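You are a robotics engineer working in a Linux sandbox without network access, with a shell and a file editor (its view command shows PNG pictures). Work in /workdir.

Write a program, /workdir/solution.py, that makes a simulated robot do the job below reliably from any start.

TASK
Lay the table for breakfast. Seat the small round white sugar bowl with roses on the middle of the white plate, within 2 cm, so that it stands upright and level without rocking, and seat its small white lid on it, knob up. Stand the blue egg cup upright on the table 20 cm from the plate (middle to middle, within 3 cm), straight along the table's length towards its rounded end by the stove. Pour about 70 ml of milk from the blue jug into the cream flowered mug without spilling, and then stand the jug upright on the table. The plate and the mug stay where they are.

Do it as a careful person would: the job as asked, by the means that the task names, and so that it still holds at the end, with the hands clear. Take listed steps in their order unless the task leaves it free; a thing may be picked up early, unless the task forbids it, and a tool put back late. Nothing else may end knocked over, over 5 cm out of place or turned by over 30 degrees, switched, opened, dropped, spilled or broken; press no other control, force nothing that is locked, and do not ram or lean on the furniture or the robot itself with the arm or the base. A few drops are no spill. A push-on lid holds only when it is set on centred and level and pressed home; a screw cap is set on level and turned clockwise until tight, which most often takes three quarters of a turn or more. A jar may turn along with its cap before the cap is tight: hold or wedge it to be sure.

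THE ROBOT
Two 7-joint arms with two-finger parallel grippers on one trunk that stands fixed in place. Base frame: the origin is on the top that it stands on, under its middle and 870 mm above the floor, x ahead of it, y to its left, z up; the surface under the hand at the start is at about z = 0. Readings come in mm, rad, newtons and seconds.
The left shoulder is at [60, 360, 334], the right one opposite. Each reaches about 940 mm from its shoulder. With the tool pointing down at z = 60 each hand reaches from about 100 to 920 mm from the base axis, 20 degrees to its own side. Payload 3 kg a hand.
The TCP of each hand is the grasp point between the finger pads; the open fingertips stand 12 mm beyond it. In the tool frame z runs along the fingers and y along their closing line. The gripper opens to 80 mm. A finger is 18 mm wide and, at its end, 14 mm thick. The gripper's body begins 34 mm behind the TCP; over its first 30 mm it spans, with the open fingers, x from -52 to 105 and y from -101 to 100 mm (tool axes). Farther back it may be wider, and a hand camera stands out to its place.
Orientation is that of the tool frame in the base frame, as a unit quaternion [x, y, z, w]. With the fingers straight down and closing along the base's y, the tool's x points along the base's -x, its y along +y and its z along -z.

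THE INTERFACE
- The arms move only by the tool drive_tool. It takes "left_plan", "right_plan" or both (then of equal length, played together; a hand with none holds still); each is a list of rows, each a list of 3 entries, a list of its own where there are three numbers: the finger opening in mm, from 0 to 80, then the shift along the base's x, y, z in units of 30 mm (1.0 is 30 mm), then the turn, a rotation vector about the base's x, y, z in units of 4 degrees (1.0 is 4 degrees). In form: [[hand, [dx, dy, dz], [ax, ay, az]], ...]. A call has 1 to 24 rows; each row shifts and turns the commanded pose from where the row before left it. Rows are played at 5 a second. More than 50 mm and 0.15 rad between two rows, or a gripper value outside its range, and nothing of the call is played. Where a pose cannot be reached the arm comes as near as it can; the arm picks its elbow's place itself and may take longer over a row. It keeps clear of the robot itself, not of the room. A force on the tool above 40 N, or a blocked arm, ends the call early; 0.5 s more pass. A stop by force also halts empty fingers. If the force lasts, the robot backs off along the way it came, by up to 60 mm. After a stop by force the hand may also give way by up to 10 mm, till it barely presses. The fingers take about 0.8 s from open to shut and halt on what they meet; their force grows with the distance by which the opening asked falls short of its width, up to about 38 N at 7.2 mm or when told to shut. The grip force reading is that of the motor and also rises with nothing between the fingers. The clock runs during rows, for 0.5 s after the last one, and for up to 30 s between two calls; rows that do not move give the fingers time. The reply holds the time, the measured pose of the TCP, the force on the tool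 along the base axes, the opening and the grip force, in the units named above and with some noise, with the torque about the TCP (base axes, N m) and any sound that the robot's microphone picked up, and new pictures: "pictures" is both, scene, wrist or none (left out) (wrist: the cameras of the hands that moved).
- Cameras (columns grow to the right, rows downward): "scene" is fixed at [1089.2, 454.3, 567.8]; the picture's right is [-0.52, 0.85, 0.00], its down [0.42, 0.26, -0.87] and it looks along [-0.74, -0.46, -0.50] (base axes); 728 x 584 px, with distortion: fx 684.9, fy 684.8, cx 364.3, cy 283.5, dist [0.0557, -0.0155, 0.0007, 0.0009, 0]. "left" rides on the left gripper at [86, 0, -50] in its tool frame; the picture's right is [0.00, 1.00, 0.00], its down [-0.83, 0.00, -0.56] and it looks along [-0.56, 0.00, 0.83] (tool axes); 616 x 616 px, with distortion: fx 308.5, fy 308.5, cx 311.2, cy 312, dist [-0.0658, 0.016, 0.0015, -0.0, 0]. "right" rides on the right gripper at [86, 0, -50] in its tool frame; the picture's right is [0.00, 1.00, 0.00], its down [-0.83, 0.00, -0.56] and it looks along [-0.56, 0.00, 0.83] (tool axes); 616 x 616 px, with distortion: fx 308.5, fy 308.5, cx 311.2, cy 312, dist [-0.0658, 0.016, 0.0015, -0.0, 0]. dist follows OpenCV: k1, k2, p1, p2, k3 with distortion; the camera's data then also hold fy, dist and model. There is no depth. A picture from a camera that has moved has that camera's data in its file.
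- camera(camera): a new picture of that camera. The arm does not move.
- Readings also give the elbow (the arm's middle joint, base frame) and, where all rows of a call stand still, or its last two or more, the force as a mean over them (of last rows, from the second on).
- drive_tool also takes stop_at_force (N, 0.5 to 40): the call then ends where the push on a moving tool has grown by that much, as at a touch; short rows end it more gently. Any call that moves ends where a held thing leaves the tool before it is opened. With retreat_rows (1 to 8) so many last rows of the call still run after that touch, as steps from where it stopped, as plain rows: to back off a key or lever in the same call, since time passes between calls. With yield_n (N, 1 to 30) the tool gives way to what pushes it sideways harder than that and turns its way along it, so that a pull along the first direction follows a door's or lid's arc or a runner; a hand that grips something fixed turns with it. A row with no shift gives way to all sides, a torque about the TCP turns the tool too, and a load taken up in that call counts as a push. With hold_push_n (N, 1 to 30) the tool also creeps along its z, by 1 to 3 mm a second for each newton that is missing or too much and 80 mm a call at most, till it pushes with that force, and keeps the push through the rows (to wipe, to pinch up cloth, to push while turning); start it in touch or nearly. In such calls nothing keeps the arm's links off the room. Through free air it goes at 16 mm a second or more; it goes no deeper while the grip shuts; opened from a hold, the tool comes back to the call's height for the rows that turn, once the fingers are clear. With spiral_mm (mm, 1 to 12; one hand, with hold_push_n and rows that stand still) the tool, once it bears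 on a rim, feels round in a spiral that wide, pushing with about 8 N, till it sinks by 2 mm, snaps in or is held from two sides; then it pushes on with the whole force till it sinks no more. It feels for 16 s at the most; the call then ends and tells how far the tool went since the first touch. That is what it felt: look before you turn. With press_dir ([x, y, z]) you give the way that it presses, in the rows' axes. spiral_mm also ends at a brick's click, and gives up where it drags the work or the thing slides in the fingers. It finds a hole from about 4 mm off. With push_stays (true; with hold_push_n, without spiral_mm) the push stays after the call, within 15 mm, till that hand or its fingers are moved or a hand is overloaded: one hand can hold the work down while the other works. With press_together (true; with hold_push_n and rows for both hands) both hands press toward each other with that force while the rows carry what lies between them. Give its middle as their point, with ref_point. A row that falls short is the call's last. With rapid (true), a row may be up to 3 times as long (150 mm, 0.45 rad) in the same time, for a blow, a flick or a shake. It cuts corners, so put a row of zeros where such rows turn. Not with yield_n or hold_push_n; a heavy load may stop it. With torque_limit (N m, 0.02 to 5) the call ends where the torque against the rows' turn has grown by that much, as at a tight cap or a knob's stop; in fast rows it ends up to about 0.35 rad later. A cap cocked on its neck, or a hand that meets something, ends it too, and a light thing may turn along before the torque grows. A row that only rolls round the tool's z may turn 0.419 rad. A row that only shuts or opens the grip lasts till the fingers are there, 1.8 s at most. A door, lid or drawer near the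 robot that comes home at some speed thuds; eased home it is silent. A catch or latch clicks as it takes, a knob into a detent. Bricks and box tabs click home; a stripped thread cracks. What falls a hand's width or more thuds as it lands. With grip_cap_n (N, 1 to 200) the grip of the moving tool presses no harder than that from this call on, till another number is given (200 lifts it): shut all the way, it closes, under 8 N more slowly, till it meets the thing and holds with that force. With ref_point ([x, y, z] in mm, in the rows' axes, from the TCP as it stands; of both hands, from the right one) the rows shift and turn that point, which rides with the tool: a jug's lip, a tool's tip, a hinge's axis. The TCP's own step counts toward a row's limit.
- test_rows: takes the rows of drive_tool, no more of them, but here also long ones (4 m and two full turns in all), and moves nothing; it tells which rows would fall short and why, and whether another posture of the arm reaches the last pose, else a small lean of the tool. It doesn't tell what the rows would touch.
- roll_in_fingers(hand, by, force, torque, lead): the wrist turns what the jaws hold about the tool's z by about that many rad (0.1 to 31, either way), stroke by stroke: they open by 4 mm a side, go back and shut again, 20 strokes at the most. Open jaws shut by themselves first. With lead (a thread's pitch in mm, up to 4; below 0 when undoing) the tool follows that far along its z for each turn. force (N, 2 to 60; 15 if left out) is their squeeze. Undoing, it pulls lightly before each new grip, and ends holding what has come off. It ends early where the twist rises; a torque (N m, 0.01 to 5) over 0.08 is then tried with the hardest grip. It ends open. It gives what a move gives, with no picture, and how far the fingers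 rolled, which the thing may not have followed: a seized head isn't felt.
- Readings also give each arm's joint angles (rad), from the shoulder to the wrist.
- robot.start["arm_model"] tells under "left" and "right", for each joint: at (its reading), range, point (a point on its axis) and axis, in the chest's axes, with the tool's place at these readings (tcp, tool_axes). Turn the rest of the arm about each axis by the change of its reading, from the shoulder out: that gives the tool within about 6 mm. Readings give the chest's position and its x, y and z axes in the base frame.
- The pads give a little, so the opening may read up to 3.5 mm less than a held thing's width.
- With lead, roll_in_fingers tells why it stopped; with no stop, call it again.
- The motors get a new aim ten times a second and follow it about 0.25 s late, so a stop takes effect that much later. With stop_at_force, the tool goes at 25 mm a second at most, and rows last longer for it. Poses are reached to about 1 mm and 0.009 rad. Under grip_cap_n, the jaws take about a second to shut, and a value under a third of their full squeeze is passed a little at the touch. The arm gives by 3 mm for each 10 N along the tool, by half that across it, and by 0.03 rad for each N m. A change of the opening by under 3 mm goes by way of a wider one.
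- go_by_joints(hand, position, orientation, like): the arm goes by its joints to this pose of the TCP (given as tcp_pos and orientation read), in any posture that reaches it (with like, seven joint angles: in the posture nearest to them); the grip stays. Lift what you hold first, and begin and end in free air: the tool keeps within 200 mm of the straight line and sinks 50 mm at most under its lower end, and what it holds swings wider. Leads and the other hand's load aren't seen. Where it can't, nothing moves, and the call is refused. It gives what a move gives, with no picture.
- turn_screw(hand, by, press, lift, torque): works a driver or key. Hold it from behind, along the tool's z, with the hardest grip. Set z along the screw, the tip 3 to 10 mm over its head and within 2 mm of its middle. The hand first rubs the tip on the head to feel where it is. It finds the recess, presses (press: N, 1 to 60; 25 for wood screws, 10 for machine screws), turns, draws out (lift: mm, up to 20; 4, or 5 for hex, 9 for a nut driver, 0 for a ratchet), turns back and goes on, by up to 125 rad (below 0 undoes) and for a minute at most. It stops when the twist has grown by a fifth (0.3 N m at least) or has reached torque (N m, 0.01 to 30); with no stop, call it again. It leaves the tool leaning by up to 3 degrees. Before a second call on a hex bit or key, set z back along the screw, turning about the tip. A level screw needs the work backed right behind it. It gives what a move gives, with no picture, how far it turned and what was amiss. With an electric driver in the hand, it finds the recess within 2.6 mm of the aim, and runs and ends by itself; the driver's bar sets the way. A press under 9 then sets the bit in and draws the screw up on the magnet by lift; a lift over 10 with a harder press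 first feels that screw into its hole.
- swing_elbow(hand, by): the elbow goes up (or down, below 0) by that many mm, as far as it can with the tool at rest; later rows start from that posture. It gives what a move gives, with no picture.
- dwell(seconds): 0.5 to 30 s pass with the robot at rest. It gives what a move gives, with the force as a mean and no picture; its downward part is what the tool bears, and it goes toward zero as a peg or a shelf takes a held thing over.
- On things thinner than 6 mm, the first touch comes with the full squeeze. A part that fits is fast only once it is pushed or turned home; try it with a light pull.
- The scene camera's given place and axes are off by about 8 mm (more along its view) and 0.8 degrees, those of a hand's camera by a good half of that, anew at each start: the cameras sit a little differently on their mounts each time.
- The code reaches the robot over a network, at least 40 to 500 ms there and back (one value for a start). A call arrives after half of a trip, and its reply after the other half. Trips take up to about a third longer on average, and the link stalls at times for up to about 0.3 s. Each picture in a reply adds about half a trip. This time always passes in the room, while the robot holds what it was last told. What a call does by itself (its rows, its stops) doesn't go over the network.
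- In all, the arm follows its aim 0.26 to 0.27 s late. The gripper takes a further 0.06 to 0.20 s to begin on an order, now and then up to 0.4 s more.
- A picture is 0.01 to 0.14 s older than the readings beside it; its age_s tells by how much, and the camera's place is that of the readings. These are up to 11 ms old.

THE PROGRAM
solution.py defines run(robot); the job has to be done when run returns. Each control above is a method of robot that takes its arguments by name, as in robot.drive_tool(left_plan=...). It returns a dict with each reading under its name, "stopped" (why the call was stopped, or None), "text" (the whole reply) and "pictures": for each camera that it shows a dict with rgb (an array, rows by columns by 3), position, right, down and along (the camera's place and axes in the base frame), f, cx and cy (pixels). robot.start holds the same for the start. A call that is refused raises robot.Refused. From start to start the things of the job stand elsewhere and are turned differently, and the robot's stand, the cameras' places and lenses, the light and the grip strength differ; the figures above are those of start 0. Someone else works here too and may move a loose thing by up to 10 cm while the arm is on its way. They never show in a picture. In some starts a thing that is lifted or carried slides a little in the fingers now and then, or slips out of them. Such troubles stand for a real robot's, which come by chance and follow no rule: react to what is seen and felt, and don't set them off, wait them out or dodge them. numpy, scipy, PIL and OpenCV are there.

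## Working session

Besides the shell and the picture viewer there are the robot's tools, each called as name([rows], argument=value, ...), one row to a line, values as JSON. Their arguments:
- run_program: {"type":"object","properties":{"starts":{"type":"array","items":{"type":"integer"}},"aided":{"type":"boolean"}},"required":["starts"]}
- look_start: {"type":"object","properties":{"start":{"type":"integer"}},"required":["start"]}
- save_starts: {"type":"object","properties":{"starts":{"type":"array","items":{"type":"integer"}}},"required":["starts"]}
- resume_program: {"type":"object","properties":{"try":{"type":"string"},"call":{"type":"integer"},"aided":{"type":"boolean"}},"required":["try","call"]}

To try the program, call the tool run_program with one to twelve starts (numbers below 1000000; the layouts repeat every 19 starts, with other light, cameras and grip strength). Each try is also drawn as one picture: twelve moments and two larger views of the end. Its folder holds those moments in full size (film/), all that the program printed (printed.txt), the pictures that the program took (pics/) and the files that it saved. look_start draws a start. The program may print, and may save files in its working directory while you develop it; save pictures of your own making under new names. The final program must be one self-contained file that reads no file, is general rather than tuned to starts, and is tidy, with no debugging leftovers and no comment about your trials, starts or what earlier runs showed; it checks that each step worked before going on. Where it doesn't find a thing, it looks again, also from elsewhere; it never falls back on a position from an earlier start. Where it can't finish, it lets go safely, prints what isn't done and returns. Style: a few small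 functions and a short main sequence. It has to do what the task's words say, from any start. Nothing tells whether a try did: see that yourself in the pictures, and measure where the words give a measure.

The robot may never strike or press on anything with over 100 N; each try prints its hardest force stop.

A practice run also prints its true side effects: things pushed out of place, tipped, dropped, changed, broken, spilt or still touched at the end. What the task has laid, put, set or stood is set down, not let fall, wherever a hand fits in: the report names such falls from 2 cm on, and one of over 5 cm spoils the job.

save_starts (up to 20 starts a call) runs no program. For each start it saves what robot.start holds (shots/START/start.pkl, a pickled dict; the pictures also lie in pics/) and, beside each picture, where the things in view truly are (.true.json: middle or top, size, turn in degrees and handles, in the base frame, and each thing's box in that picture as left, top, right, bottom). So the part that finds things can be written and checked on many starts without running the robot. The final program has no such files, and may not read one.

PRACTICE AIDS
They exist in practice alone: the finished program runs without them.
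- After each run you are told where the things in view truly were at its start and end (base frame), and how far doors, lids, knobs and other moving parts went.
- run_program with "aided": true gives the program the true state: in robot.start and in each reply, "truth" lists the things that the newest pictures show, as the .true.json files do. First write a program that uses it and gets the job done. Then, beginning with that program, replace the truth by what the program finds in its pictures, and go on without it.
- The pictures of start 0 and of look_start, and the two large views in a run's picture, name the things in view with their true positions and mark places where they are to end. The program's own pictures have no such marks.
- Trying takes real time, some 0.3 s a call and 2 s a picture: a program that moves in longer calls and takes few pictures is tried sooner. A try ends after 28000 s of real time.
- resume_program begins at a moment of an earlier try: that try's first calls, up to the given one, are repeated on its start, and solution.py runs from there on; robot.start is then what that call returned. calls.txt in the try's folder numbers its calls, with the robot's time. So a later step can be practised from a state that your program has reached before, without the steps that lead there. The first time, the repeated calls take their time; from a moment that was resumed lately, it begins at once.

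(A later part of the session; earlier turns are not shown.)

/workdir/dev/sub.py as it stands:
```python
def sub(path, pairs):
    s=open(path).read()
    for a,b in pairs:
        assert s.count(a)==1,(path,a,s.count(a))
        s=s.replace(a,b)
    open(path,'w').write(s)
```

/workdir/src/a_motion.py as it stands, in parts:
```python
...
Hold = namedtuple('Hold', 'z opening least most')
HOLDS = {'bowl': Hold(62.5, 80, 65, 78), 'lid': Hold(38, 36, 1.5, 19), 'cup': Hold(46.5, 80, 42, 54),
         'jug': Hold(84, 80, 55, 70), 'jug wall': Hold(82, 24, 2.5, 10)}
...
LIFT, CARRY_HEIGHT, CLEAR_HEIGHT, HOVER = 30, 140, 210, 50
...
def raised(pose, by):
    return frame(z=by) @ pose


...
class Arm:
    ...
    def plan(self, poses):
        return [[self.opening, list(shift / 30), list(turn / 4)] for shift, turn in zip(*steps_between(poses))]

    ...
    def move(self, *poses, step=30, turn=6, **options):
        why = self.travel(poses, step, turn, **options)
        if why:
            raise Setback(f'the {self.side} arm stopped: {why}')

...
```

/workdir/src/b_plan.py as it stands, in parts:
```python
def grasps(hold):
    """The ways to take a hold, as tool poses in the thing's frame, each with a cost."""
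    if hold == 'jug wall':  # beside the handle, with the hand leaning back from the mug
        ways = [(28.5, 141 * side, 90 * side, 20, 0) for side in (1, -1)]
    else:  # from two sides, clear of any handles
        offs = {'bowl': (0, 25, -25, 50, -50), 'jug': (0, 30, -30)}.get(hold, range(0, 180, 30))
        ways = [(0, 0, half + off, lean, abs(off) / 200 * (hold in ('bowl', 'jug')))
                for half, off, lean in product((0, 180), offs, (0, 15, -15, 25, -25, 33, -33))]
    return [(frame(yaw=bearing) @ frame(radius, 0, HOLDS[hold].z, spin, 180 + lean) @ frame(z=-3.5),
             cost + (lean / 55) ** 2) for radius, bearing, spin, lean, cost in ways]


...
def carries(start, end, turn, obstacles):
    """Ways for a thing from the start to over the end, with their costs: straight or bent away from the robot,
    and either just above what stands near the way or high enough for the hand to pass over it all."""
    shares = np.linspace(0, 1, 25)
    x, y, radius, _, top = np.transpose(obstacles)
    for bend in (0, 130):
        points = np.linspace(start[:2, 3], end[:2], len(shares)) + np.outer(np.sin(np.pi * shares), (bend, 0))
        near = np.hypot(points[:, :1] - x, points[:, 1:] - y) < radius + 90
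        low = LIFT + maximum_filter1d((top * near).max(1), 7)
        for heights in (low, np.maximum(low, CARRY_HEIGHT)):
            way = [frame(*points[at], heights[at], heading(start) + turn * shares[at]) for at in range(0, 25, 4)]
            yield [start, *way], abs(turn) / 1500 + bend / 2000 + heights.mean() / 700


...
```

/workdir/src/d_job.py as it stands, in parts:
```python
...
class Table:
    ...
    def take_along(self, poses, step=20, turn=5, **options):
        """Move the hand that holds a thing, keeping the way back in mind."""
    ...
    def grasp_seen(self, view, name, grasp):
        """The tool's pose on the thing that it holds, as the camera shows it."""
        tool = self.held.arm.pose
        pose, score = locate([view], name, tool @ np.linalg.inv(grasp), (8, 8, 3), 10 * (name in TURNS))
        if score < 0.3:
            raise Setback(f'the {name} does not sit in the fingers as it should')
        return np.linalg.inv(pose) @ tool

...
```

```bash
cd /workdir; cat src/d_job.py; cat dev/aid.py; cat dev/mk.sh; cat dev/sub.py
```

```text
# What a hand holds, the tool's pose where it took it, and the ways that lead back there.
Held = namedtuple('Held', 'arm hold origin ways_back')


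class Table:
    """The two arms and what they know of the table."""

    def __init__(self, robot):
        self.arms, self.held = [Arm(robot, 'left'), Arm(robot, 'right')], None
        self.things, self.to_round_end, self.wall = {}, None, None
        self.lid_seated, self.full_weight, self.poured = False, None, 0
        self.misses, self.setbacks, self.random = 0, 0, np.random.default_rng(0)

    def park(self):
        for arm in self.arms:
            arm.park()

    def survey(self):
        """Look the table over with both hands, from other places if the last look missed something."""
        self.park()
        views = [view for arm in self.arms for view in arm.look_around((0, -30, 40, 70)[self.misses % 4])]
        self.misses += 1
        if self.wall is None:
            way, distance = find_square_end(views)
            self.to_round_end, self.wall = -way, np.r_[way, distance + 100]
        self.things = find_things(views)
        missing = [name for name in SIZES if name not in self.things]
        if missing:
            raise Setback(f'not seen standing: {", ".join(missing)}')
        self.misses = 0

    def note(self, name, pose, fits):
        if not fits or apart(pose, self.things[name]) > 15:
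            raise Setback(f'the {name} is not where it was')
        self.things[name] = pose

    def look(self, arm, name):
        """Find a thing exactly, from close above the place where it is thought to be."""
        pose, score = locate([arm.view()], name, self.things[name], (22, 22, 0), 15 * (name in TURNS))
        self.note(name, pose, score > 0.45)

    def look_past(self, view, name, held, grasp):
        """Find a thing's rim while another thing is held before the camera; tell whether enough of it shows."""
        radius, height = SIZES[held]
        centre = (self.held.arm.pose @ np.linalg.inv(grasp) @ (0, 0, height / 2, 1))[:3]
        whole = outline(rim(name))
        pieces = view.unhidden(whole, self.things[name], centre, 0.9 * np.hypot(radius, height / 2))
        if len(pieces[0]) < 0.17 * len(whole[0]):
            return False
        pose, score = view.fit(pieces, self.things[name], (22, 22, 0))
        self.note(name, pose, score > 0.5)
        return True

    def goal(self, name):
        """Where a thing belongs."""
        shift = {'bowl': (0, 0, PLATE_WELL), 'lid': (0, 0, LID_SEAT), 'cup': CUP_DISTANCE * self.to_round_end}[name]
        return frame(*shift) @ self.things[STANDS_BY[name]]

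    def is_done(self, step):
        if step == 'milk':
            return self.poured > MILK_ML - 10 and 'jug' in self.things
        if not {step, STANDS_BY[step]} <= self.things.keys() or step == 'lid' and not self.lid_seated:
            return False
        return apart(self.things[step], self.goal(step)) < 15

    def free_spots(self, name):
        """A few clear places on the table, well apart."""
        spots = grid(range(240, 481, 40), range(-520, 521, 40), [0]).reshape(-1, 3)
        room = np.minimum(gap(spots[:, None], 0, cylinders(self.things, name) + POLE + BASES),
                          self.wall[2] - 150 - spots[:, :2] @ self.wall[:2])
        chosen = []
        for index in np.argsort(-room):
            if room[index] > 100 and all(np.linalg.norm(spots[index] - spot) > 150 for spot in chosen):
                chosen.append(spots[index])
        return chosen

    def reach(self, name, hold, routes, least=-np.inf):
        """Bring a hand over a thing for the best plan that its arm can follow; vary the choice after setbacks."""
        options = plans(self.arms, hold, routes, cylinders(self.things, name), self.wall)
        self.park()
        for plan in sorted(options, key=lambda plan: self.random.normal(-plan.score, 0.05 * self.setbacks)):
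            path = plan.route @ plan.grasp
            way_in, hover = plan.arm.swing(over(path[0])), path[0] @ frame(z=-HOVER)
            if plan.score > least and plan.arm.can_follow([*way_in, hover, *path]):
                plan.arm.opening = HOLDS[plan.hold].opening
                plan.arm.move(*way_in, step=45, turn=8)
                plan.arm.move(hover, step=20)
                return plan
        return None

    def pick(self, name, plan):
        """Take the thing that the hand is over, and lift it a little."""
        if not plan:
            raise Setback(f'no arm can take the {name} where it must go')
        self.look(plan.arm, name)
        arm, origin = plan.arm, self.things[name] @ plan.grasp
        arm.move(origin @ frame(z=-HOVER))
        if arm.touch(origin, force=4) > 3:
            raise Setback(f'the fingers met something over the {name}')
        arm.fingers(0, grip_cap_n=25)
        if not arm.holds(plan.hold):
            raise Setback(f'the fingers did not close on the {name} as they should')
        self.held = Held(arm, plan.hold, origin, [])
        arm.move(raised(origin, 15), step=8)

    def take_along(self, poses, step=20, turn=5, **options):
        """Move the hand that holds a thing, keeping the way back in mind."""
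        arm, hold, _, ways_back = self.held
        start = arm.pose
        try:
            arm.move(*poses, step=step, turn=turn, **options)
        finally:
            passed = np.argmin([apart(pose, arm.pose) for pose in poses])
            ways_back.append([*poses[:passed][::-1], start])
        if not arm.holds(hold):
            raise Setback('the fingers lost their hold')

    def grasp_seen(self, view, name, grasp):
        """The tool's pose on the thing that it holds, as the camera shows it."""
        tool = self.held.arm.pose
        pose, score = locate([view], name, tool @ np.linalg.inv(grasp), (8, 8, 3), 10 * (name in TURNS))
        if score < 0.3:
            raise Setback(f'the {name} does not sit in the fingers as it should')
        return np.linalg.inv(pose) @ tool

    def release(self):
        arm, hold, _, _ = self.held
        self.held = None
        arm.fingers(HOLDS[hold].opening)
        arm.travel([arm.pose @ frame(z=-HOVER)], 15, 4)

    def let_go(self):
        """Set what is held back where it stood, and draw the hands up."""
        if self.held:
            arm, hold, origin, ways_back = self.held
            while ways_back and arm.holds(hold):
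                arm.travel(ways_back.pop(), 20, 5)
            if arm.holds(hold):
                arm.travel([raised(origin, 15), raised(origin, -12)], 20, 4, stop_at_force=2.5)
            self.release()
        for arm in self.arms:
            if arm.pose[2, 3] < CLEAR_HEIGHT - 5:
                arm.fingers(arm.opening or 80)
                arm.travel([arm.pose @ frame(z=-HOVER), over(arm.pose)], 30, 6)

    def put(self, name, routes, onto=None):
        """Move a thing by one of the routes; if it goes onto another thing, centre it on that by sight."""
        plan = self.reach(name, name, routes)
        self.pick(name, plan)
        arm, grasp, end = plan.arm, plan.grasp, plan.route[-1].copy()
        self.take_along(plan.route[1:-1] @ grasp)
        if onto:
            aside = frame(*frame(yaw=heading(arm.pose))[:2, 0] * -60) @ arm.pose
            if arm.can_follow([aside]):
                self.take_along([aside])
            view = arm.view()
            grasp = self.grasp_seen(view, name, grasp)
            self.look_past(view, onto, name, grasp)
            end[:2, 3] = self.things[onto][:2, 3]
            self.take_along([frame(*end[:2, 3], plan.route[-2][2, 3], heading(end)) @ grasp])
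        self.take_along([raised(end, 14) @ grasp], stop_at_force=4)
        self.held.ways_back.append([arm.pose])
        if not 1 < arm.touch(raised(end, 7) @ grasp, raised(end, -12) @ grasp, force=2.5) < 21:
            raise Setback(f'the {name} did not come to rest at its height')
        self.release()
        self.things[name] = end
        self.look(arm, name)
        self.let_go()

    def lay(self, name):
        """Put the bowl, the lid or the egg cup where it belongs."""
        if name == 'bowl' and apart(self.things['lid'], self.goal('lid')) < 20:
            self.put('lid', [route for spot in self.free_spots('lid')[:3]
                             for route in put_routes(self.things, 'lid', spot, [0])])
        onto = None if name == 'cup' else STANDS_BY[name]
        self.put(name, put_routes(self.things, name, self.goal(name)[:3, 3]), onto)
        if name == 'lid':
            self.lid_seated = apart(self.things['lid'], self.goal('lid')) < 3.5
        if not self.is_done(name):
            raise Setback(f'the {name} is off its place')

    def stand_jug_handily(self):
        """Stand the jug in a place and turned in a way from which an arm can pour."""
        routes = []
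        for spot in self.free_spots('jug')[:6]:
            pours = [route for yaw in range(0, 360, 15) for route in pour_routes(self.things, frame(*spot, yaw), [0])]
            for pour in plans(self.arms, 'jug wall', pours, cylinders(self.things, 'jug'), self.wall, 1):
                turn = turn_between(self.things['jug'], pour.route[0])
                routes += [(route, cost - pour.score) for route, cost in put_routes(self.things, 'jug', spot, [turn])]
        self.put('jug', routes)

    def take_jug_to_mug(self):
        """Bring the jug, tilted short of pouring, to the mug; return the grasp on it and its heading."""
        plan = self.reach('jug', 'jug wall', pour_routes(self.things, self.things['jug']), least=-0.1)
        if not plan:
            self.stand_jug_handily()
            plan = self.reach('jug', 'jug wall', pour_routes(self.things, self.things['jug']))
        self.pick('jug', plan)
        arm, planned_mug, looks = plan.arm, self.things['mug'], 0
        grasp = self.grasp_seen(arm.view(), 'jug', plan.grasp)
        self.full_weight = self.full_weight or (arm.weigh(30) + arm.weigh(30)) / 2
        self.take_along(plan.route[1:8] @ grasp)
        for pose in plan.route[8:11]:
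            shift = frame(*(self.things['mug'] - planned_mug)[:3, 3])
            self.take_along([shift @ pose @ grasp], 12, 3, stop_at_force=5)
            if looks < 2:
                looks += self.look_past(arm.view(), 'mug', 'jug', grasp)
        if not looks:
            raise Setback('the mug is not seen past the jug')
        return grasp, heading(plan.route[7])

    def weigh_milk(self):
        """Learn how much milk has left the jug: roughly at first, and closely once it is a good part."""
        for seconds in (3, 30):
            self.poured = (self.full_weight - self.held.arm.weigh(seconds)) / NEWTONS_PER_ML
            if self.poured < MILK_ML / 2:
                break

    def pour(self):
        """Tilt the jug step by step till it has lost the milk's weight, then stand it back."""
        grasp, yaw = self.take_jug_to_mug()
        tilt = 52
        self.weigh_milk()
        while self.poured < MILK_ML - 2 and tilt < 92:
            tilt += np.clip(0.7 * (MILK_ML - self.poured) / ML_PER_DEGREE, 0.8, 4)
            self.take_along([pouring_pose(self.things['mug'][:3, 3], yaw, tilt) @ grasp], 8, 1.5, stop_at_force=5)
            self.weigh_milk()
        self.let_go()


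def run(robot):
    table = Table(robot)
    for _ in range(10):
        try:
            table.survey()
            if all(map(table.is_done, STEPS)):
                print('The table is laid.')
                return
            for name in ('bowl', 'lid', 'cup'):
                if not table.is_done(name):
                    table.lay(name)
            if not table.is_done('milk'):
                table.pour()
        except (Setback, robot.Refused) as why:
            print(f'Setback: {why}.')
            table.setbacks += 1
            table.let_go()
    print('Not done or not checked:', ', '.join(step for step in STEPS if not table.is_done(step)) or 'the last look')


# ---- development aids: log pictures, print errors against the truth (never used for control) ----
import pickle, time, traceback, sys
NAMES={'rose sugar bowl': 'bowl', 'sugar bowl lid': 'lid', 'egg cup': 'cup', 'milk jug': 'jug', 'flowered mug': 'mug', 'side plate': 'plate', 'work table': 'table'}
LOG=[]; LAST={}; _print=print; DETAIL=open('detail.txt','w')
def print(*a):
    _print(*a,file=DETAIL,flush=True); s=' '.join(map(str,a))
    if s.startswith(('Setback','The table','Not done','Traceback','   CHECK')): _print(s if s[0]=='T' else s[:150])
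def parse(lst):
    T={}
    for t in lst or []:
        k=NAMES.get(t['name'])
        if k is None: continue
        c=t.get('centre',t.get('top')); z=t['foot_top_z'][0] if 'foot_top_z' in t else 0
        P=frame(c[0],c[1],z,t['yaw'])
        if k=='jug': P=P@frame(-19,0,0,180)
        if k=='mug': P=P@frame(-19.5)
        T[k]=P; LAST['tilt',k]=t.get('tilt')
    return T
def _picture(self):
    r=self.robot.camera(camera=self.side); pic=r['pictures'][self.side]; pic['truth']=r.get('truth'); LAST.update(parse(pic['truth'])); LAST['t']=self.reply['time']
    e=dict(pic); e['rgb']=cv2.imencode('.png',pic['rgb'])[1]; f=sys._getframe(1).f_code.co_name
    LOG.append(dict(tag='' if f=='look_around' else '?',side=self.side,pic=e,pose=self.pose,width=self.read('width'),time=self.reply['time']))
    return pic
Arm.picture=_picture
def err(k,P):
    if k not in LAST: return ''
    m=180 if k=='bowl' else 360
    return f"err {np.round((P-LAST[k])[:3,3],1)}"+(f" yaw {(turn_between(LAST[k],P)+m/2)%m-m/2:.0f}" if k in TURNS else '')+(f" TILT {LAST['tilt',k]}" if (LAST['tilt',k] or 0)>2 else '')
_locate=locate
def locate(views,kind,guess,reach,turn):
    P,s=_locate(views,kind,guess,reach,turn); f=sys._getframe(1).f_code.co_name
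    if f!='sightings':
        LOG[-1].setdefault('fits',[]).append((kind,guess,P,s)); LOG[-1]['tag']=kind; LOG[-1]['shift']=(views[0].position-LOG[-1]['pic']['position'])@views[0].axes.T
        print(f"   #{len(LOG)-1} {f} {kind} score {s:.2f} moved {np.round((P-guess)[:3,3],1)} {turn_between(guess,P):.0f} {err(kind,P)}")
    return P,s
_past=Table.look_past
def look_past(self,view,name,held,grasp):
    LOG[-1]['tag']=name+' past'; LAST['fit']=None
    try: return _past(self,view,name,held,grasp)
    finally:
        f=LAST['fit']; print(f"   #{len(LOG)-1} past {name} "+(f"share {f[0]/len(outline(rim(name))[0]):.2f} score {f[3]:.2f} moved {np.round((f[2]-f[1])[:2,3],1)} {err(name,f[2])}" if f else 'HIDDEN'))
Table.look_past=look_past
_fit=View.fit
def fit(self,pieces,pose,reach):
    P,s=_fit(self,pieces,pose,reach); LAST['fit']=(len(pieces[0]),pose,P,s); return P,s
View.fit=fit
_find=find_things
def find_things(views):
    T=_find(views); print(f"survey #{len(LOG)-6} t {LAST['t']:.0f}",' | '.join(f"{k} {err(k,P) or np.round(P[:3,3])}" for k,P in T.items())); return T
_view=Arm.view
def view(self):
    v=_view(self); LOG[-1]['shift']=self.camera_shift; return v
Arm.view=view
_plans=plans
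def plans(*a):
    LAST['options']=_plans(*a); return LAST['options']
_approach=Table.reach
def approach(self,*a,**k):
    p=_approach(self,*a,**k); options=LAST['options']
    print('plan',len(options),'->',p and (f"#{[o is p for o in options].index(True)} {p.hold} {p.arm.side} score {p.score:.2f} lean {np.degrees(np.arcsin(p.grasp[2,0])):.0f} spin {heading(p.grasp):.0f} heights {p.route[1:8,2,3].astype(int)} to {np.round(p.route[7,:3,3])} t {p.arm.reply['time']:.0f}"))
    return p
Table.reach=approach
_travel=Arm.travel
def travel(self,poses,step,turn,**kw):
    why=_travel(self,poses,step,turn,**kw)
    if why and 'as was asked' not in why: print('   STOP',why,'at',np.round(self.pose[:3,3]),'aim',np.round(poses[-1][:3,3]),'t',self.reply['time'],'F',self.read('contact_force'),'w',self.read('width'),'q',self.read('joint angles'),[l for l in self.reply['text'].split('\n') if not l.startswith(('left_','right_','chest','time','truth'))][:4])
    elif why and kw['stop_at_force']<3: print('   contact',round(self.pose[2,3]-poses[-1][2,3]-12,1))
    return why
Arm.travel=travel
_move=Arm.move
def move(self,*p,**kw):
    if sys._getframe(1).f_code.co_name=='jump': print('   (jump by rows)')
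    return _move(self,*p,**kw)
Arm.move=move
_fingers=Arm.fingers
def fingers(self,opening,**kw):
    _fingers(self,opening,**kw)
    if opening==0: print('   grip',self.read('width'),self.read('grasp_force'),self.read('contact_force'),self.reply['stopped'])
Arm.fingers=fingers
_weigh=Arm.weigh
def weigh(self,seconds):
    w=_weigh(self,seconds); f=np.hypot(*self.read('mean force')[:2]); f>0.35 and print('   side force',f); return w
Arm.weigh=weigh
_wm=Table.weigh_milk
def weigh_milk(self):
    _wm(self); a=self.held.arm; print(f"   poured {self.poured:.0f} tool tilt {np.degrees(np.arccos(-a.pose[2,2])):.1f}")
    if self.poured>=MILK_ML-2:
        w=np.mean([_weigh(a,30) for _ in range(2)]); print(f"   CHECK full {self.full_weight:.3f} end {w:.3f} -> {(3.578-w)/NEWTONS_PER_ML:.1f} ml")
Table.weigh_milk=weigh_milk
_run=run
def run(robot):
    try: _run(robot)
    except Exception: print(traceback.format_exc())
    pickle.dump(LOG,open('log.pkl','wb'))
#!/bin/bash
# mk.sh log|final
cd /workdir
cat src/a_motion.py src/b_plan.py src/c_see.py src/d_job.py > solution.py
[ $1 = log ] && cat dev/aid.py >> solution.py
python -m py_compile solution.py && wc -l solution.py; date
def sub(path, pairs):
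    s=open(path).read()
    for a,b in pairs:
        assert s.count(a)==1,(path,a,s.count(a))
        s=s.replace(a,b)
    open(path,'w').write(s)
```

```bash
cd /workdir; cp -r src src_v3; cat > dev/ed1.py <<'EOF'
import sys; sys.path.insert(0,'dev')
from sub import sub
sub('src/a_motion.py',[("'lid': Hold(38, 36, 1.5, 19)","'lid': Hold(40, 36, 1.5, 19)")])
sub('src/b_plan.py',[("cost + (lean / 55) ** 2)","cost + ((lean - 5) / 55) ** 2)"),
 ("abs(turn) / 1500 + bend / 2000 + heights.mean() / 700","abs(turn) / 1500 + bend / 2000 + (heights.mean() - LIFT) / 350")])
sub('src/d_job.py',[
 ("""        for plan in sorted(options, key=lambda plan: self.random.normal(-plan.score, 0.05 * self.setbacks)):""",
  """        for plan in sorted(options, key=lambda plan: self.random.normal(-plan.score, 0.04 * min(self.setbacks, 4))):"""),
 ("arm.move(raised(origin, 15), step=8)","arm.move(raised(origin, 20), step=8)"),
 ("""            grasp = self.grasp_seen(view, name, grasp)
            self.look_past""","""            grasp = self.grasp_seen(view, name, grasp) if name == 'lid' else grasp
            self.look_past"""),
 ("self.take_along([raised(end, 14) @ grasp], stop_at_force=4)","self.take_along([raised(end, 22) @ grasp], stop_at_force=4)"),
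 ("force=2.5) < 21:","force=2.5) < 31:"),
 ("for _ in range(10):","for _ in range(15):"),
 ])
EOF
python dev/ed1.py; cat dev/margins.py; cat dev/plan_test.py; ls runs | tail -3; ls runs/033* | head -30
```

```text
import sys,re,glob,collections
S=collections.defaultdict(list)
for d in sorted(sum([glob.glob(f'/workdir/runs/{r}*') for r in sys.argv[1:]],[])):
    for l in open(d+'/detail.txt'):
        m=re.search(r'#(\d+) (look|grasp_seen|past) (\w+) .*score ([\d.]+) moved \[(.*?)\].*err \[(.*?)\](?: yaw (-?\d+))?',l)
        if m:
            e=[float(x) for x in m[6].split()]; S[m[2],m[3]].append((float(m[4]),round((e[0]**2+e[1]**2)**.5,1),abs(int(m[7] or 0)),d.split('start')[1]+'#'+m[1]))
        if 'STOP' in l or 'jump by' in l or 'side force' in l or 'None' in l and l.startswith('plan'): print(d.split('/')[-1],l.strip()[:170])
        m=re.search(r'contact (-?[\d.]+)',l)
        if m and abs(float(m[1]))>4: print(d.split('/')[-1],l.strip())
for k,v in sorted(S.items()):
    print(k,len(v),'low',[(x[0],x[3]) for x in sorted(v)[:4]],'err',[(x[1],x[3]) for x in sorted(v,key=lambda x:-x[1])[:3]],'yaw',max((x[2],x[3]) for x in v))
import sys,time; sys.path.insert(0,'dev')
exec(open('src/a_motion.py').read()+open('src/b_plan.py').read())
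from lay import *
class R: pass
TAB={11:110,16:-40}
def desc(P):
    z=P.grasp[:3,2]; return f"{P.arm.side[0]} lean{np.degrees(np.arccos(-z[2])):.0f} sp{heading(P.grasp):.0f} h{P.route[1,2,3]:.0f} {P.score:.2f}"
def setup(s):
    r=R(); r.start=pickle.load(open(f'shots/{s}/start.pkl','rb'))
    arms=[Arm(r,'left'),Arm(r,'right')]
    T=layout(s,frame); tab=T.pop('table',None); ty=tab[1,3] if tab is not None else TAB[s]
    sg=1 if s in (6,8,15) else -1
    return arms,T,np.array([0,-sg,-sg*ty+600+130]),sg
if __name__=='__main__':
  for s in eval(sys.argv[1]):
    arms,T,wall,sg=setup(s)
    out=[]; t0=time.time()
    p=T['plate'][:3,3]
    for name,goal,pour in [('bowl',[p[0],p[1],6],0),('lid',[p[0],p[1],81],0),('cup',[p[0],p[1]+sg*200,0],0),('jug',T['mug'][:3,3],1)]:
        ob=cylinders(T,name)
        P=plans(arms,'jug wall' if pour else name,(pour_routes if pour else put_routes)(T[name],goal,ob),ob,wall) if pour or len(sys.argv)<3 else []
        out.append(f"{name} "+(desc(P[0])+f' ({len(P)})' if P else 'NONE'))
        if pour and (not P or P[0].score<.3):
            sp=[frame(x,y,0,yaw) for x in (300,450) for y in (-300,0,300) for yaw in range(0,360,15)]
            P=plans(arms,'jug wall',[r for q in sp for r in pour_routes(q,goal,ob,[0])],ob,wall); out.append('relayed '+(' ; '.join(desc(q)+f' {q.route[0,:2,3]} {heading(q.route[0]):.0f}' for q in P[:3]) if P else 'NONE'))
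        if not pour: T[name]=frame(*goal)
    print(s,' | '.join(out),round(time.time()-t0,1),flush=True)
033_start72
033_start74
033_start75
runs/033_start57:
calls.txt
detail.txt
film
film.png
log.pkl
pics
printed.txt
solution.py

runs/033_start59:
calls.txt
detail.txt
film
film.png
log.pkl
pics
printed.txt
solution.py

runs/033_start61:
calls.txt
detail.txt
film
film.png
log.pkl
pics
printed.txt
solution.py
```

```bash
cd /workdir; dev/mk.sh log
```

```text
944 solution.py
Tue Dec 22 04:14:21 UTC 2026
```

run_program(starts=[67,70,59,75,72,77,78,81], aided=true)

```text
start 67: the program ran to its end; ended at 555 s after 144 calls; force stops 0; side effects: none; picture: runs/034_start67/film.png
truly, at the start (base frame, mm): rose sugar bowl middle [93.0, -196.0, 39.0], turned -142.0 degrees; side plate top [291.0, 54.0, 6.0], turned -180.0 degrees; sugar bowl lid middle [386.0, -328.0, 21.0], turned -105.0 degrees; egg cup middle [542.0, -71.0, 31.0], turned -52.0 degrees; work table top [250.0, 110.0, 0.0], turned -180.0 degrees; milk jug middle [439.0, 403.0, 50.0], turned 100.0 degrees; flowered mug middle [553.0, 142.0, 32.0], turned -36.0 degrees; side plate middle [291.0, 54.0, 10.0], turned -180.0 degrees
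truly, at the end (base frame, mm): rose sugar bowl middle [287.0, 52.0, 45.0], turned -139.0 degrees; sugar bowl lid middle [287.0, 51.0, 102.0], turned -109.0 degrees; egg cup middle [290.0, -147.0, 31.0], turned -52.0 degrees; work table top [250.0, 110.0, 0.0], turned -180.0 degrees; milk jug middle [429.0, 400.0, 50.0], turned 95.0 degrees; flowered mug middle [553.0, 142.0, 32.0], turned -36.0 degrees
   CHECK full 3.575 end 2.850 -> 72.1 ml
The table is laid.

start 70: the program ran to its end; ended at 742 s after 228 calls; force stops 0; side effects: none; picture: runs/034_start70/film.png
truly, at the start (base frame, mm): rose sugar bowl middle [224.0, -146.0, 39.0], turned 110.0 degrees; side plate top [142.0, 155.0, 6.0], turned 180.0 degrees; sugar bowl lid middle [417.0, -189.0, 21.0], turned 71.0 degrees; egg cup middle [343.0, 76.0, 31.0], turned 46.0 degrees; work table top [250.0, 60.0, 0.0], turned 180.0 degrees; milk jug middle [284.0, 601.0, 50.0], turned 105.0 degrees; flowered mug middle [372.0, 410.0, 32.0], turned -49.0 degrees
truly, at the end (base frame, mm): rose sugar bowl middle [143.0, 156.0, 45.0], turned 52.0 degrees; side plate top [142.0, 155.0, 6.0], turned 180.0 degrees; sugar bowl lid middle [143.0, 156.0, 102.0], turned -30.0 degrees; egg cup middle [139.0, -44.0, 31.0], turned -21.0 degrees; work table top [250.0, 60.0, 0.0], turned 180.0 degrees; milk jug middle [267.0, 596.0, 50.0], turned 93.0 degrees; flowered mug middle [372.0, 410.0, 32.0], turned -49.0 degrees
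Setback: the bowl is not where it was.
Setback: the right arm stopped: stopped in row 5 (right hand): the held thing left the tool; the commanded pose is now the measured one.
Setback: the left arm stopped: stopped in row 8 (left hand): the held thing left the tool; the commanded pose is now the measured one.
   CHECK full 3.600 end 2.890 -> 68.1 ml
Setback: not seen standing: jug.
The table is laid.

start 59: the program ran to its end; ended at 553 s after 144 calls; force stops 0; side effects: none; picture: runs/034_start59/film.png
truly, at the start (base frame, mm): rose sugar bowl middle [214.0, -600.0, 39.0], turned -136.0 degrees; side plate top [275.0, -380.0, 6.0], turned -180.0 degrees; sugar bowl lid middle [412.0, -590.0, 21.0], turned 22.0 degrees; egg cup middle [525.0, -354.0, 31.0], turned -78.0 degrees; work table top [250.0, -190.0, 0.0], turned -180.0 degrees; milk jug middle [74.0, -139.0, 50.0], turned -11.0 degrees; flowered mug middle [458.0, -88.0, 32.0], turned -35.0 degrees
truly, at the end (base frame, mm): rose sugar bowl middle [277.0, -379.0, 45.0], turned -8.0 degrees; side plate top [275.0, -380.0, 6.0], turned -180.0 degrees; sugar bowl lid middle [276.0, -378.0, 102.0], turned 0.0 degrees; egg cup middle [274.0, -578.0, 31.0], turned -77.0 degrees; work table top [250.0, -190.0, 0.0], turned -180.0 degrees; milk jug middle [73.0, -142.0, 50.0], turned -9.0 degrees; flowered mug middle [458.0, -88.0, 32.0], turned -35.0 degrees
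   CHECK full 3.580 end 2.885 -> 68.6 ml
The table is laid.

start 75: the program ran to its end; ended at 510 s after 142 calls; force stops 0; side effects: none; picture: runs/034_start75/film.png
truly, at the start (base frame, mm): rose sugar bowl middle [289.0, -272.0, 39.0], turned 141.0 degrees; side plate top [328.0, -68.0, 6.0], turned -180.0 degrees; sugar bowl lid middle [447.0, -340.0, 21.0], turned 103.0 degrees; egg cup middle [485.0, 103.0, 31.0], turned 125.0 degrees; work table top [250.0, 10.0, 0.0], turned -180.0 degrees; milk jug middle [358.0, 431.0, 50.0], turned -33.0 degrees; flowered mug middle [287.0, 119.0, 32.0], turned 131.0 degrees; side plate middle [328.0, -68.0, 10.0], turned -180.0 degrees
truly, at the end (base frame, mm): rose sugar bowl middle [328.0, -68.0, 45.0], turned 141.0 degrees; sugar bowl lid middle [328.0, -68.0, 102.0], turned 103.0 degrees; egg cup middle [332.0, -269.0, 31.0], turned 125.0 degrees; work table top [250.0, 10.0, 0.0], turned -180.0 degrees; milk jug middle [357.0, 428.0, 50.0], turned -34.0 degrees; flowered mug middle [287.0, 119.0, 32.0], turned 131.0 degrees
   CHECK full 3.575 end 2.865 -> 70.6 ml
The table is laid.

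start 72: the program ran to its end; ended at 620 s after 195 calls; force stops 0; side effects: none; picture: runs/034_start72/film.png
truly, at the start (base frame, mm): rose sugar bowl middle [511.0, 414.0, 39.0], turned 88.0 degrees; side plate top [408.0, 2.0, 6.0], turned 0.0 degrees; sugar bowl lid middle [333.0, 335.0, 21.0], turned 107.0 degrees; egg cup middle [256.0, 135.0, 31.0], turned 64.0 degrees; work table top [250.0, 90.0, 0.0], turned 0.0 degrees; milk jug middle [403.0, -385.0, 50.0], turned -6.0 degrees; flowered mug middle [183.0, -5.0, 32.0], turned 36.0 degrees; side plate middle [408.0, 2.0, 10.0], turned 0.0 degrees
truly, at the end (base frame, mm): rose sugar bowl middle [407.0, 2.0, 45.0], turned 90.0 degrees; sugar bowl lid middle [407.0, 3.0, 102.0], turned 119.0 degrees; egg cup middle [412.0, 203.0, 31.0], turned 64.0 degrees; work table top [250.0, 90.0, 0.0], turned 0.0 degrees; milk jug middle [399.0, -382.0, 50.0], turned -11.0 degrees; flowered mug middle [183.0, -5.0, 32.0], turned 36.0 degrees
Setback: the bowl is not where it was.
Setback: the right arm stopped: stopped in row 3 (right hand): the held thing left the tool; the commanded pose is now the measured one.
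   CHECK full 3.590 end 2.880 -> 69.1 ml
The table is laid.

start 77: the program ran to its end; ended at 581 s after 143 calls; force stops 0; side effects: none; picture: runs/034_start77/film.png
truly, at the start (base frame, mm): rose sugar bowl middle [232.0, -306.0, 39.0], turned 140.0 degrees; side plate top [337.0, -42.0, 6.0], turned -180.0 degrees; sugar bowl lid middle [520.0, -391.0, 21.0], turned -92.0 degrees; egg cup middle [483.0, -162.0, 31.0], turned 169.0 degrees; work table top [200.0, 10.0, 0.0], turned -180.0 degrees; milk jug middle [254.0, 195.0, 50.0], turned 89.0 degrees; flowered mug middle [489.0, 293.0, 32.0], turned 120.0 degrees; side plate middle [337.0, -42.0, 10.0], turned -180.0 degrees
truly, at the end (base frame, mm): rose sugar bowl middle [335.0, -42.0, 45.0], turned 144.0 degrees; sugar bowl lid middle [335.0, -42.0, 102.0], turned -92.0 degrees; egg cup middle [336.0, -241.0, 31.0], turned 168.0 degrees; work table top [200.0, 10.0, 0.0], turned -180.0 degrees; milk jug middle [249.0, 197.0, 50.0], turned 89.0 degrees; flowered mug middle [489.0, 293.0, 32.0], turned 120.0 degrees
   CHECK full 3.550 end 2.835 -> 73.6 ml
The table is laid.

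start 78: the program ran to its end; ended at 532 s after 145 calls; force stops 0; side effects: none; picture: runs/034_start78/film.png
truly, at the start (base frame, mm): rose sugar bowl middle [214.0, -600.0, 39.0], turned -136.0 degrees; side plate top [275.0, -380.0, 6.0], turned -180.0 degrees; sugar bowl lid middle [412.0, -590.0, 21.0], turned 22.0 degrees; egg cup middle [525.0, -354.0, 31.0], turned -78.0 degrees; work table top [250.0, -190.0, 0.0], turned -180.0 degrees; milk jug middle [74.0, -139.0, 50.0], turned -11.0 degrees; flowered mug middle [458.0, -88.0, 32.0], turned -35.0 degrees
truly, at the end (base frame, mm): rose sugar bowl middle [274.0, -381.0, 45.0], turned -9.0 degrees; side plate top [275.0, -380.0, 6.0], turned -180.0 degrees; sugar bowl lid middle [274.0, -381.0, 102.0], turned 0.0 degrees; egg cup middle [275.0, -580.0, 31.0], turned -77.0 degrees; work table top [250.0, -190.0, 0.0], turned -180.0 degrees; milk jug middle [73.0, -142.0, 50.0], turned -12.0 degrees; flowered mug middle [458.0, -88.0, 32.0], turned -35.0 degrees
   CHECK full 3.605 end 2.895 -> 67.6 ml
The table is laid.

start 81: the program ran to its end; ended at 518 s after 144 calls; force stops 0; side effects: none; picture: runs/034_start81/film.png
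truly, at the start (base frame, mm): rose sugar bowl middle [403.0, -288.0, 39.0], turned -71.0 degrees; side plate top [291.0, 164.0, 6.0], turned -180.0 degrees; sugar bowl lid middle [350.0, -141.0, 21.0], turned 82.0 degrees; egg cup middle [440.0, 152.0, 31.0], turned -1.0 degrees; work table top [250.0, 60.0, 0.0], turned -180.0 degrees; milk jug middle [298.0, 515.0, 50.0], turned -51.0 degrees; flowered mug middle [555.0, 400.0, 32.0], turned 72.0 degrees
truly, at the end (base frame, mm): rose sugar bowl middle [292.0, 163.0, 45.0], turned -74.0 degrees; sugar bowl lid middle [291.0, 163.0, 102.0], turned 82.0 degrees; egg cup middle [290.0, -35.0, 31.0], turned -1.0 degrees; work table top [250.0, 60.0, 0.0], turned -180.0 degrees; milk jug middle [295.0, 516.0, 50.0], turned -46.0 degrees; flowered mug middle [555.0, 400.0, 32.0], turned 72.0 degrees
   CHECK full 3.560 end 2.915 -> 65.6 ml
The table is laid.
```

```bash
cd /workdir; python dev/margins.py 034; cat runs/034_start70/detail.txt
```

```text
034_start67 contact 6.9
034_start70 STOP stopped in row 5 (right hand): the held thing left the tool; the commanded pose is now the measured one at [ 418. -190.   63.] aim [ 418. -189.   63.] t 148.1 F [-0.
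034_start70 STOP stopped in row 8 (left hand): the held thing left the tool; the commanded pose is now the measured one at [184. -22. 101.] aim [140. -44. 100.] t 258.2 F [0.4, 0.5, 
034_start70 contact 10.9
034_start72 STOP stopped in row 3 (right hand): the held thing left the tool; the commanded pose is now the measured one at [333. 334.  71.] aim [404.   4. 158.] t 144.6 F [0.6, 0.4,
034_start78 (jump by rows)
('grasp_seen', 'jug') 8 low [(0.61, '67#15'), (0.67, '78#15'), (0.67, '72#29'), (0.69, '59#15')] err [(2.3, '77#15'), (1.9, '72#29'), (1.7, '59#15')] yaw (3, '67#15')
('grasp_seen', 'lid') 8 low [(0.61, '77#10'), (0.67, '70#24'), (0.69, '72#24'), (0.7, '59#10')] err [(1.3, '78#10'), (0.6, '77#10'), (0.6, '81#10')] yaw (0, '81#10')
('look', 'bowl') 18 low [(0.09, '70#6'), (0.28, '72#6'), (0.63, '81#6'), (0.65, '81#8')] err [(96.4, '70#6'), (56.0, '72#6'), (4.3, '67#6')] yaw (42, '70#13')
('look', 'cup') 17 low [(0.75, '78#13'), (0.76, '59#13'), (0.77, '78#12'), (0.78, '59#12')] err [(1.7, '70#26'), (1.7, '70#34'), (1.7, '81#12')] yaw (0, '81#13')
('look', 'jug') 8 low [(0.72, '77#14'), (0.73, '72#28'), (0.74, '59#14'), (0.74, '78#14')] err [(3.0, '70#35'), (2.1, '72#28'), (2.0, '78#14')] yaw (2, '77#14')
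('look', 'lid') 18 low [(0.78, '72#25'), (0.83, '72#23'), (0.84, '70#16'), (0.84, '70#25')] err [(2.1, '78#11'), (1.5, '78#9'), (0.8, '70#23')] yaw (0, '81#9')
('past', 'bowl') 8 low [(0.82, '70#24'), (0.86, '72#24'), (0.87, '67#10'), (0.9, '75#10')] err [(2.0, '78#10'), (1.4, '70#24'), (1.1, '67#10')] yaw (6, '81#10')
('past', 'mug') 16 low [(0.74, '72#31'), (0.77, '77#17'), (0.82, '72#30'), (0.84, '67#17')] err [(2.7, '72#30'), (2.7, '78#17'), (2.1, '75#17')] yaw (4, '78#17')
('past', 'plate') 8 low [(0.68, '67#7'), (0.72, '72#14'), (0.83, '70#14'), (0.86, '81#7')] err [(2.7, '78#7'), (1.5, '67#7'), (1.5, '75#7')] yaw (0, '81#7')
survey #0 t 24 plate err [-1.8  0.5  0. ] | jug err [-2.7  0.5  0. ] yaw -2 | cup err [-0.8 -0.6  0. ] | mug err [-0.5  0.3  0. ] yaw -0 | bowl err [-0.8 -0.1  0. ] yaw -6 | lid err [-1.1  0.2  0. ]
plan 331 -> #0 bowl right score 0.66 lean 25 spin -25 heights [30 30 50 50 50 50 50] to [140. 155.  50.] t 54
   #6 look bowl score 0.09 moved [ 6.9 -4.   0. ] 0 err [11.1 95.8  0. ] yaw -2
Setback: the bowl is not where it was.
survey #7 t 74 plate err [-1.7  0.1  0. ] | jug err [-1.9  0.4  0. ] yaw -2 | cup err [-0.6 -0.8  0. ] | mug err [-0.8  0.1  0. ] yaw -1 | bowl err [-0.6 -0.7  0. ] yaw 47 | lid err [-1.1  0.2  0. ]
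plan 135 -> #0 bowl left score 0.45 lean 33 spin 180 heights [30 30 30 50 50 50 50] to [140. 155.  50.] t 97
   #13 look bowl score 0.71 moved [ 0.6 -0.3  0. ] -4 err [-0. -1.  0.] yaw 42
   grip 74.6 23.8 [0.4, 0.3, -0.2] None
   #14 past plate share 0.62 score 0.83 moved [ 1.8 -0.3] err [ 0.1 -0.1  0. ]
   contact 3.4
   #15 look bowl score 0.73 moved [0.5 0.5 0. ] -3 err [-0.4 -0.6  0. ] yaw 37
plan 607 -> #12 lid right score 0.73 lean 25 spin 180 heights [ 30  30  30  92 114 114 114] to [143. 155. 114.] t 139
   #16 look lid score 0.84 moved [0.8 0.  0. ] 0 err [-0.2  0.2  0. ]
   grip 15.6 22.1 [0.3, 0.2, -0.5] None
   STOP stopped in row 5 (right hand): the held thing left the tool; the commanded pose is now the measured one at [ 418. -190.   63.] aim [ 418. -189.   63.] t 148.1 F [-0.4, -0.3, 0.0] w 0.0 q [-0.017, 0.332, 0.386, 2.445, 0.045, 0.796, 0.333] ["right joints allow a turn about the tool's z of: [1.92, -4.712]", 'stopped in row 5 (right hand): the held thing left the tool; the commanded pose is now the measured one']
Setback: the right arm stopped: stopped in row 5 (right hand): the held thing left the tool; the commanded pose is now the measured one.
survey #17 t 172 plate err [-1.9  0.6  0. ] | jug err [-3.3  0.4  0. ] yaw -3 | cup err [-0.8 -0.5  0. ] | mug err [-0.6  0.4  0. ] yaw -2 | bowl err [-2.3  0.7 -0. ] yaw -6 | lid err [-0.8  0.8  0. ]
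plan 610 -> #1 lid right score 0.77 lean 15 spin -150 heights [ 30  30  30  92 114 114 114] to [141. 157. 114.] t 196
   #23 look lid score 0.85 moved [1. 0. 0.] 0 err [0.2 0.8 0. ]
   grip 3.6 22.0 [-0.5, 0.2, -0.2] None
   #24 grasp_seen lid score 0.67 moved [-4.1  2.9  0.5] 0 err [0.1 0.  1. ]
   #24 past bowl share 0.80 score 0.82 moved [1.1 0. ] err [-1.2  0.7 -0. ] yaw -6
   contact -0.1
   #25 look lid score 0.84 moved [ 0.7 -0.5  0. ] 0 err [-0.5  0.2  0. ]
plan 819 -> #25 cup left score 0.79 lean -0 spin 180 heights [30 50 50 50 50 50 50] to [140. -44.  50.] t 241
   #26 look cup score 0.80 moved [ 2.2 -0.4  0. ] 0 err [ 1.4 -0.9  0. ]
   grip 46.8 21.6 [-0.5, -0.5, -0.3] None
   STOP stopped in row 8 (left hand): the held thing left the tool; the commanded pose is now the measured one at [184. -22. 101.] aim [140. -44. 100.] t 258.2 F [0.4, 0.5, -0.2] w 23.3 q [-0.106, 0.326, 1.222, 2.674, -0.756, 0.461, -0.7] ["left joints allow a turn about the tool's z of: [3.316, -3.142]", 'stopped in row 8 (left hand): the held thing left the tool; the commanded pose is now the measured one']
Setback: the left arm stopped: stopped in row 8 (left hand): the held thing left the tool; the commanded pose is now the measured one.
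survey #27 t 283 plate err [-1.8  0.6  0. ] | jug err [-2.5  1.3  0. ] yaw -2 | cup err [-2.  -0.3  0. ] | mug err [-0.3  0.   0. ] yaw -2 | bowl err [-2.1  0.4  0. ] yaw 0 | lid err [-2.1  0.4  0. ]
plan 720 -> #0 cup left score 0.88 lean -0 spin -60 heights [50 50 50 50 50 50 30] to [140. -44.  30.] t 316
   #33 look cup score 0.81 moved [0.4 0.  0. ] 0 err [-1.6 -0.3  0. ]
   grip 47.8 21.7 [0.3, -0.3, 0.4] None
   contact -0.6
   #34 look cup score 0.82 moved [-1.9 -1.1  0. ] 0 err [-0.7 -1.5  0. ]
plan 12 -> #0 jug wall left score 0.73 lean 20 spin -51 heights [30 30 30 30 30 30 30] to [454. 577.  30.] t 354
   #35 look jug score 0.74 moved [-0.3 -0.1  0. ] 0 err [-2.8  1.2  0. ] yaw -2
   grip 6.5 33.1 [0.0, 0.3, 0.5] None
   #36 grasp_seen jug score 0.76 moved [-1.3  0.8  0. ] -3 err [-0.5  0.4  2.2] yaw -0
   #37 past mug share 0.30 score 0.96 moved [ 0.4 -1.1] err [ 0.1 -1.1  0. ] yaw -2
   #38 past mug share 0.49 score 0.97 moved [-0.2  1. ] err [-0.1 -0.1  0. ] yaw -2
   poured 5 tool tilt 40.7
   poured 7 tool tilt 44.1
   poured 13 tool tilt 48.1
   poured 15 tool tilt 51.9
   poured 49 tool tilt 55.7
   poured 66 tool tilt 58.5
   poured 67 tool tilt 59.4
   poured 70 tool tilt 59.8
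   CHECK full 3.600 end 2.890 -> 68.1 ml
   contact 10.9
survey #39 t 711 plate err [-1.9  0.5  0. ] | cup err [-0.8  1.3  0. ] | mug err [0.9 0.1 0. ] yaw -2 | bowl err [-2.   0.4  0. ] yaw -6 | lid err [-2.   0.4  0. ]
Setback: not seen standing: jug.
survey #45 t 739 plate err [-1.8  0.7  0. ] | jug err [0.6 0.4 0. ] yaw 3 | cup err [-0.2  0.5  0. ] | mug err [0.6 0.1 0. ] yaw -2 | bowl err [-2.   0.5  0. ] yaw 0 | lid err [-2.   0.5  0. ]
The table is laid.
```

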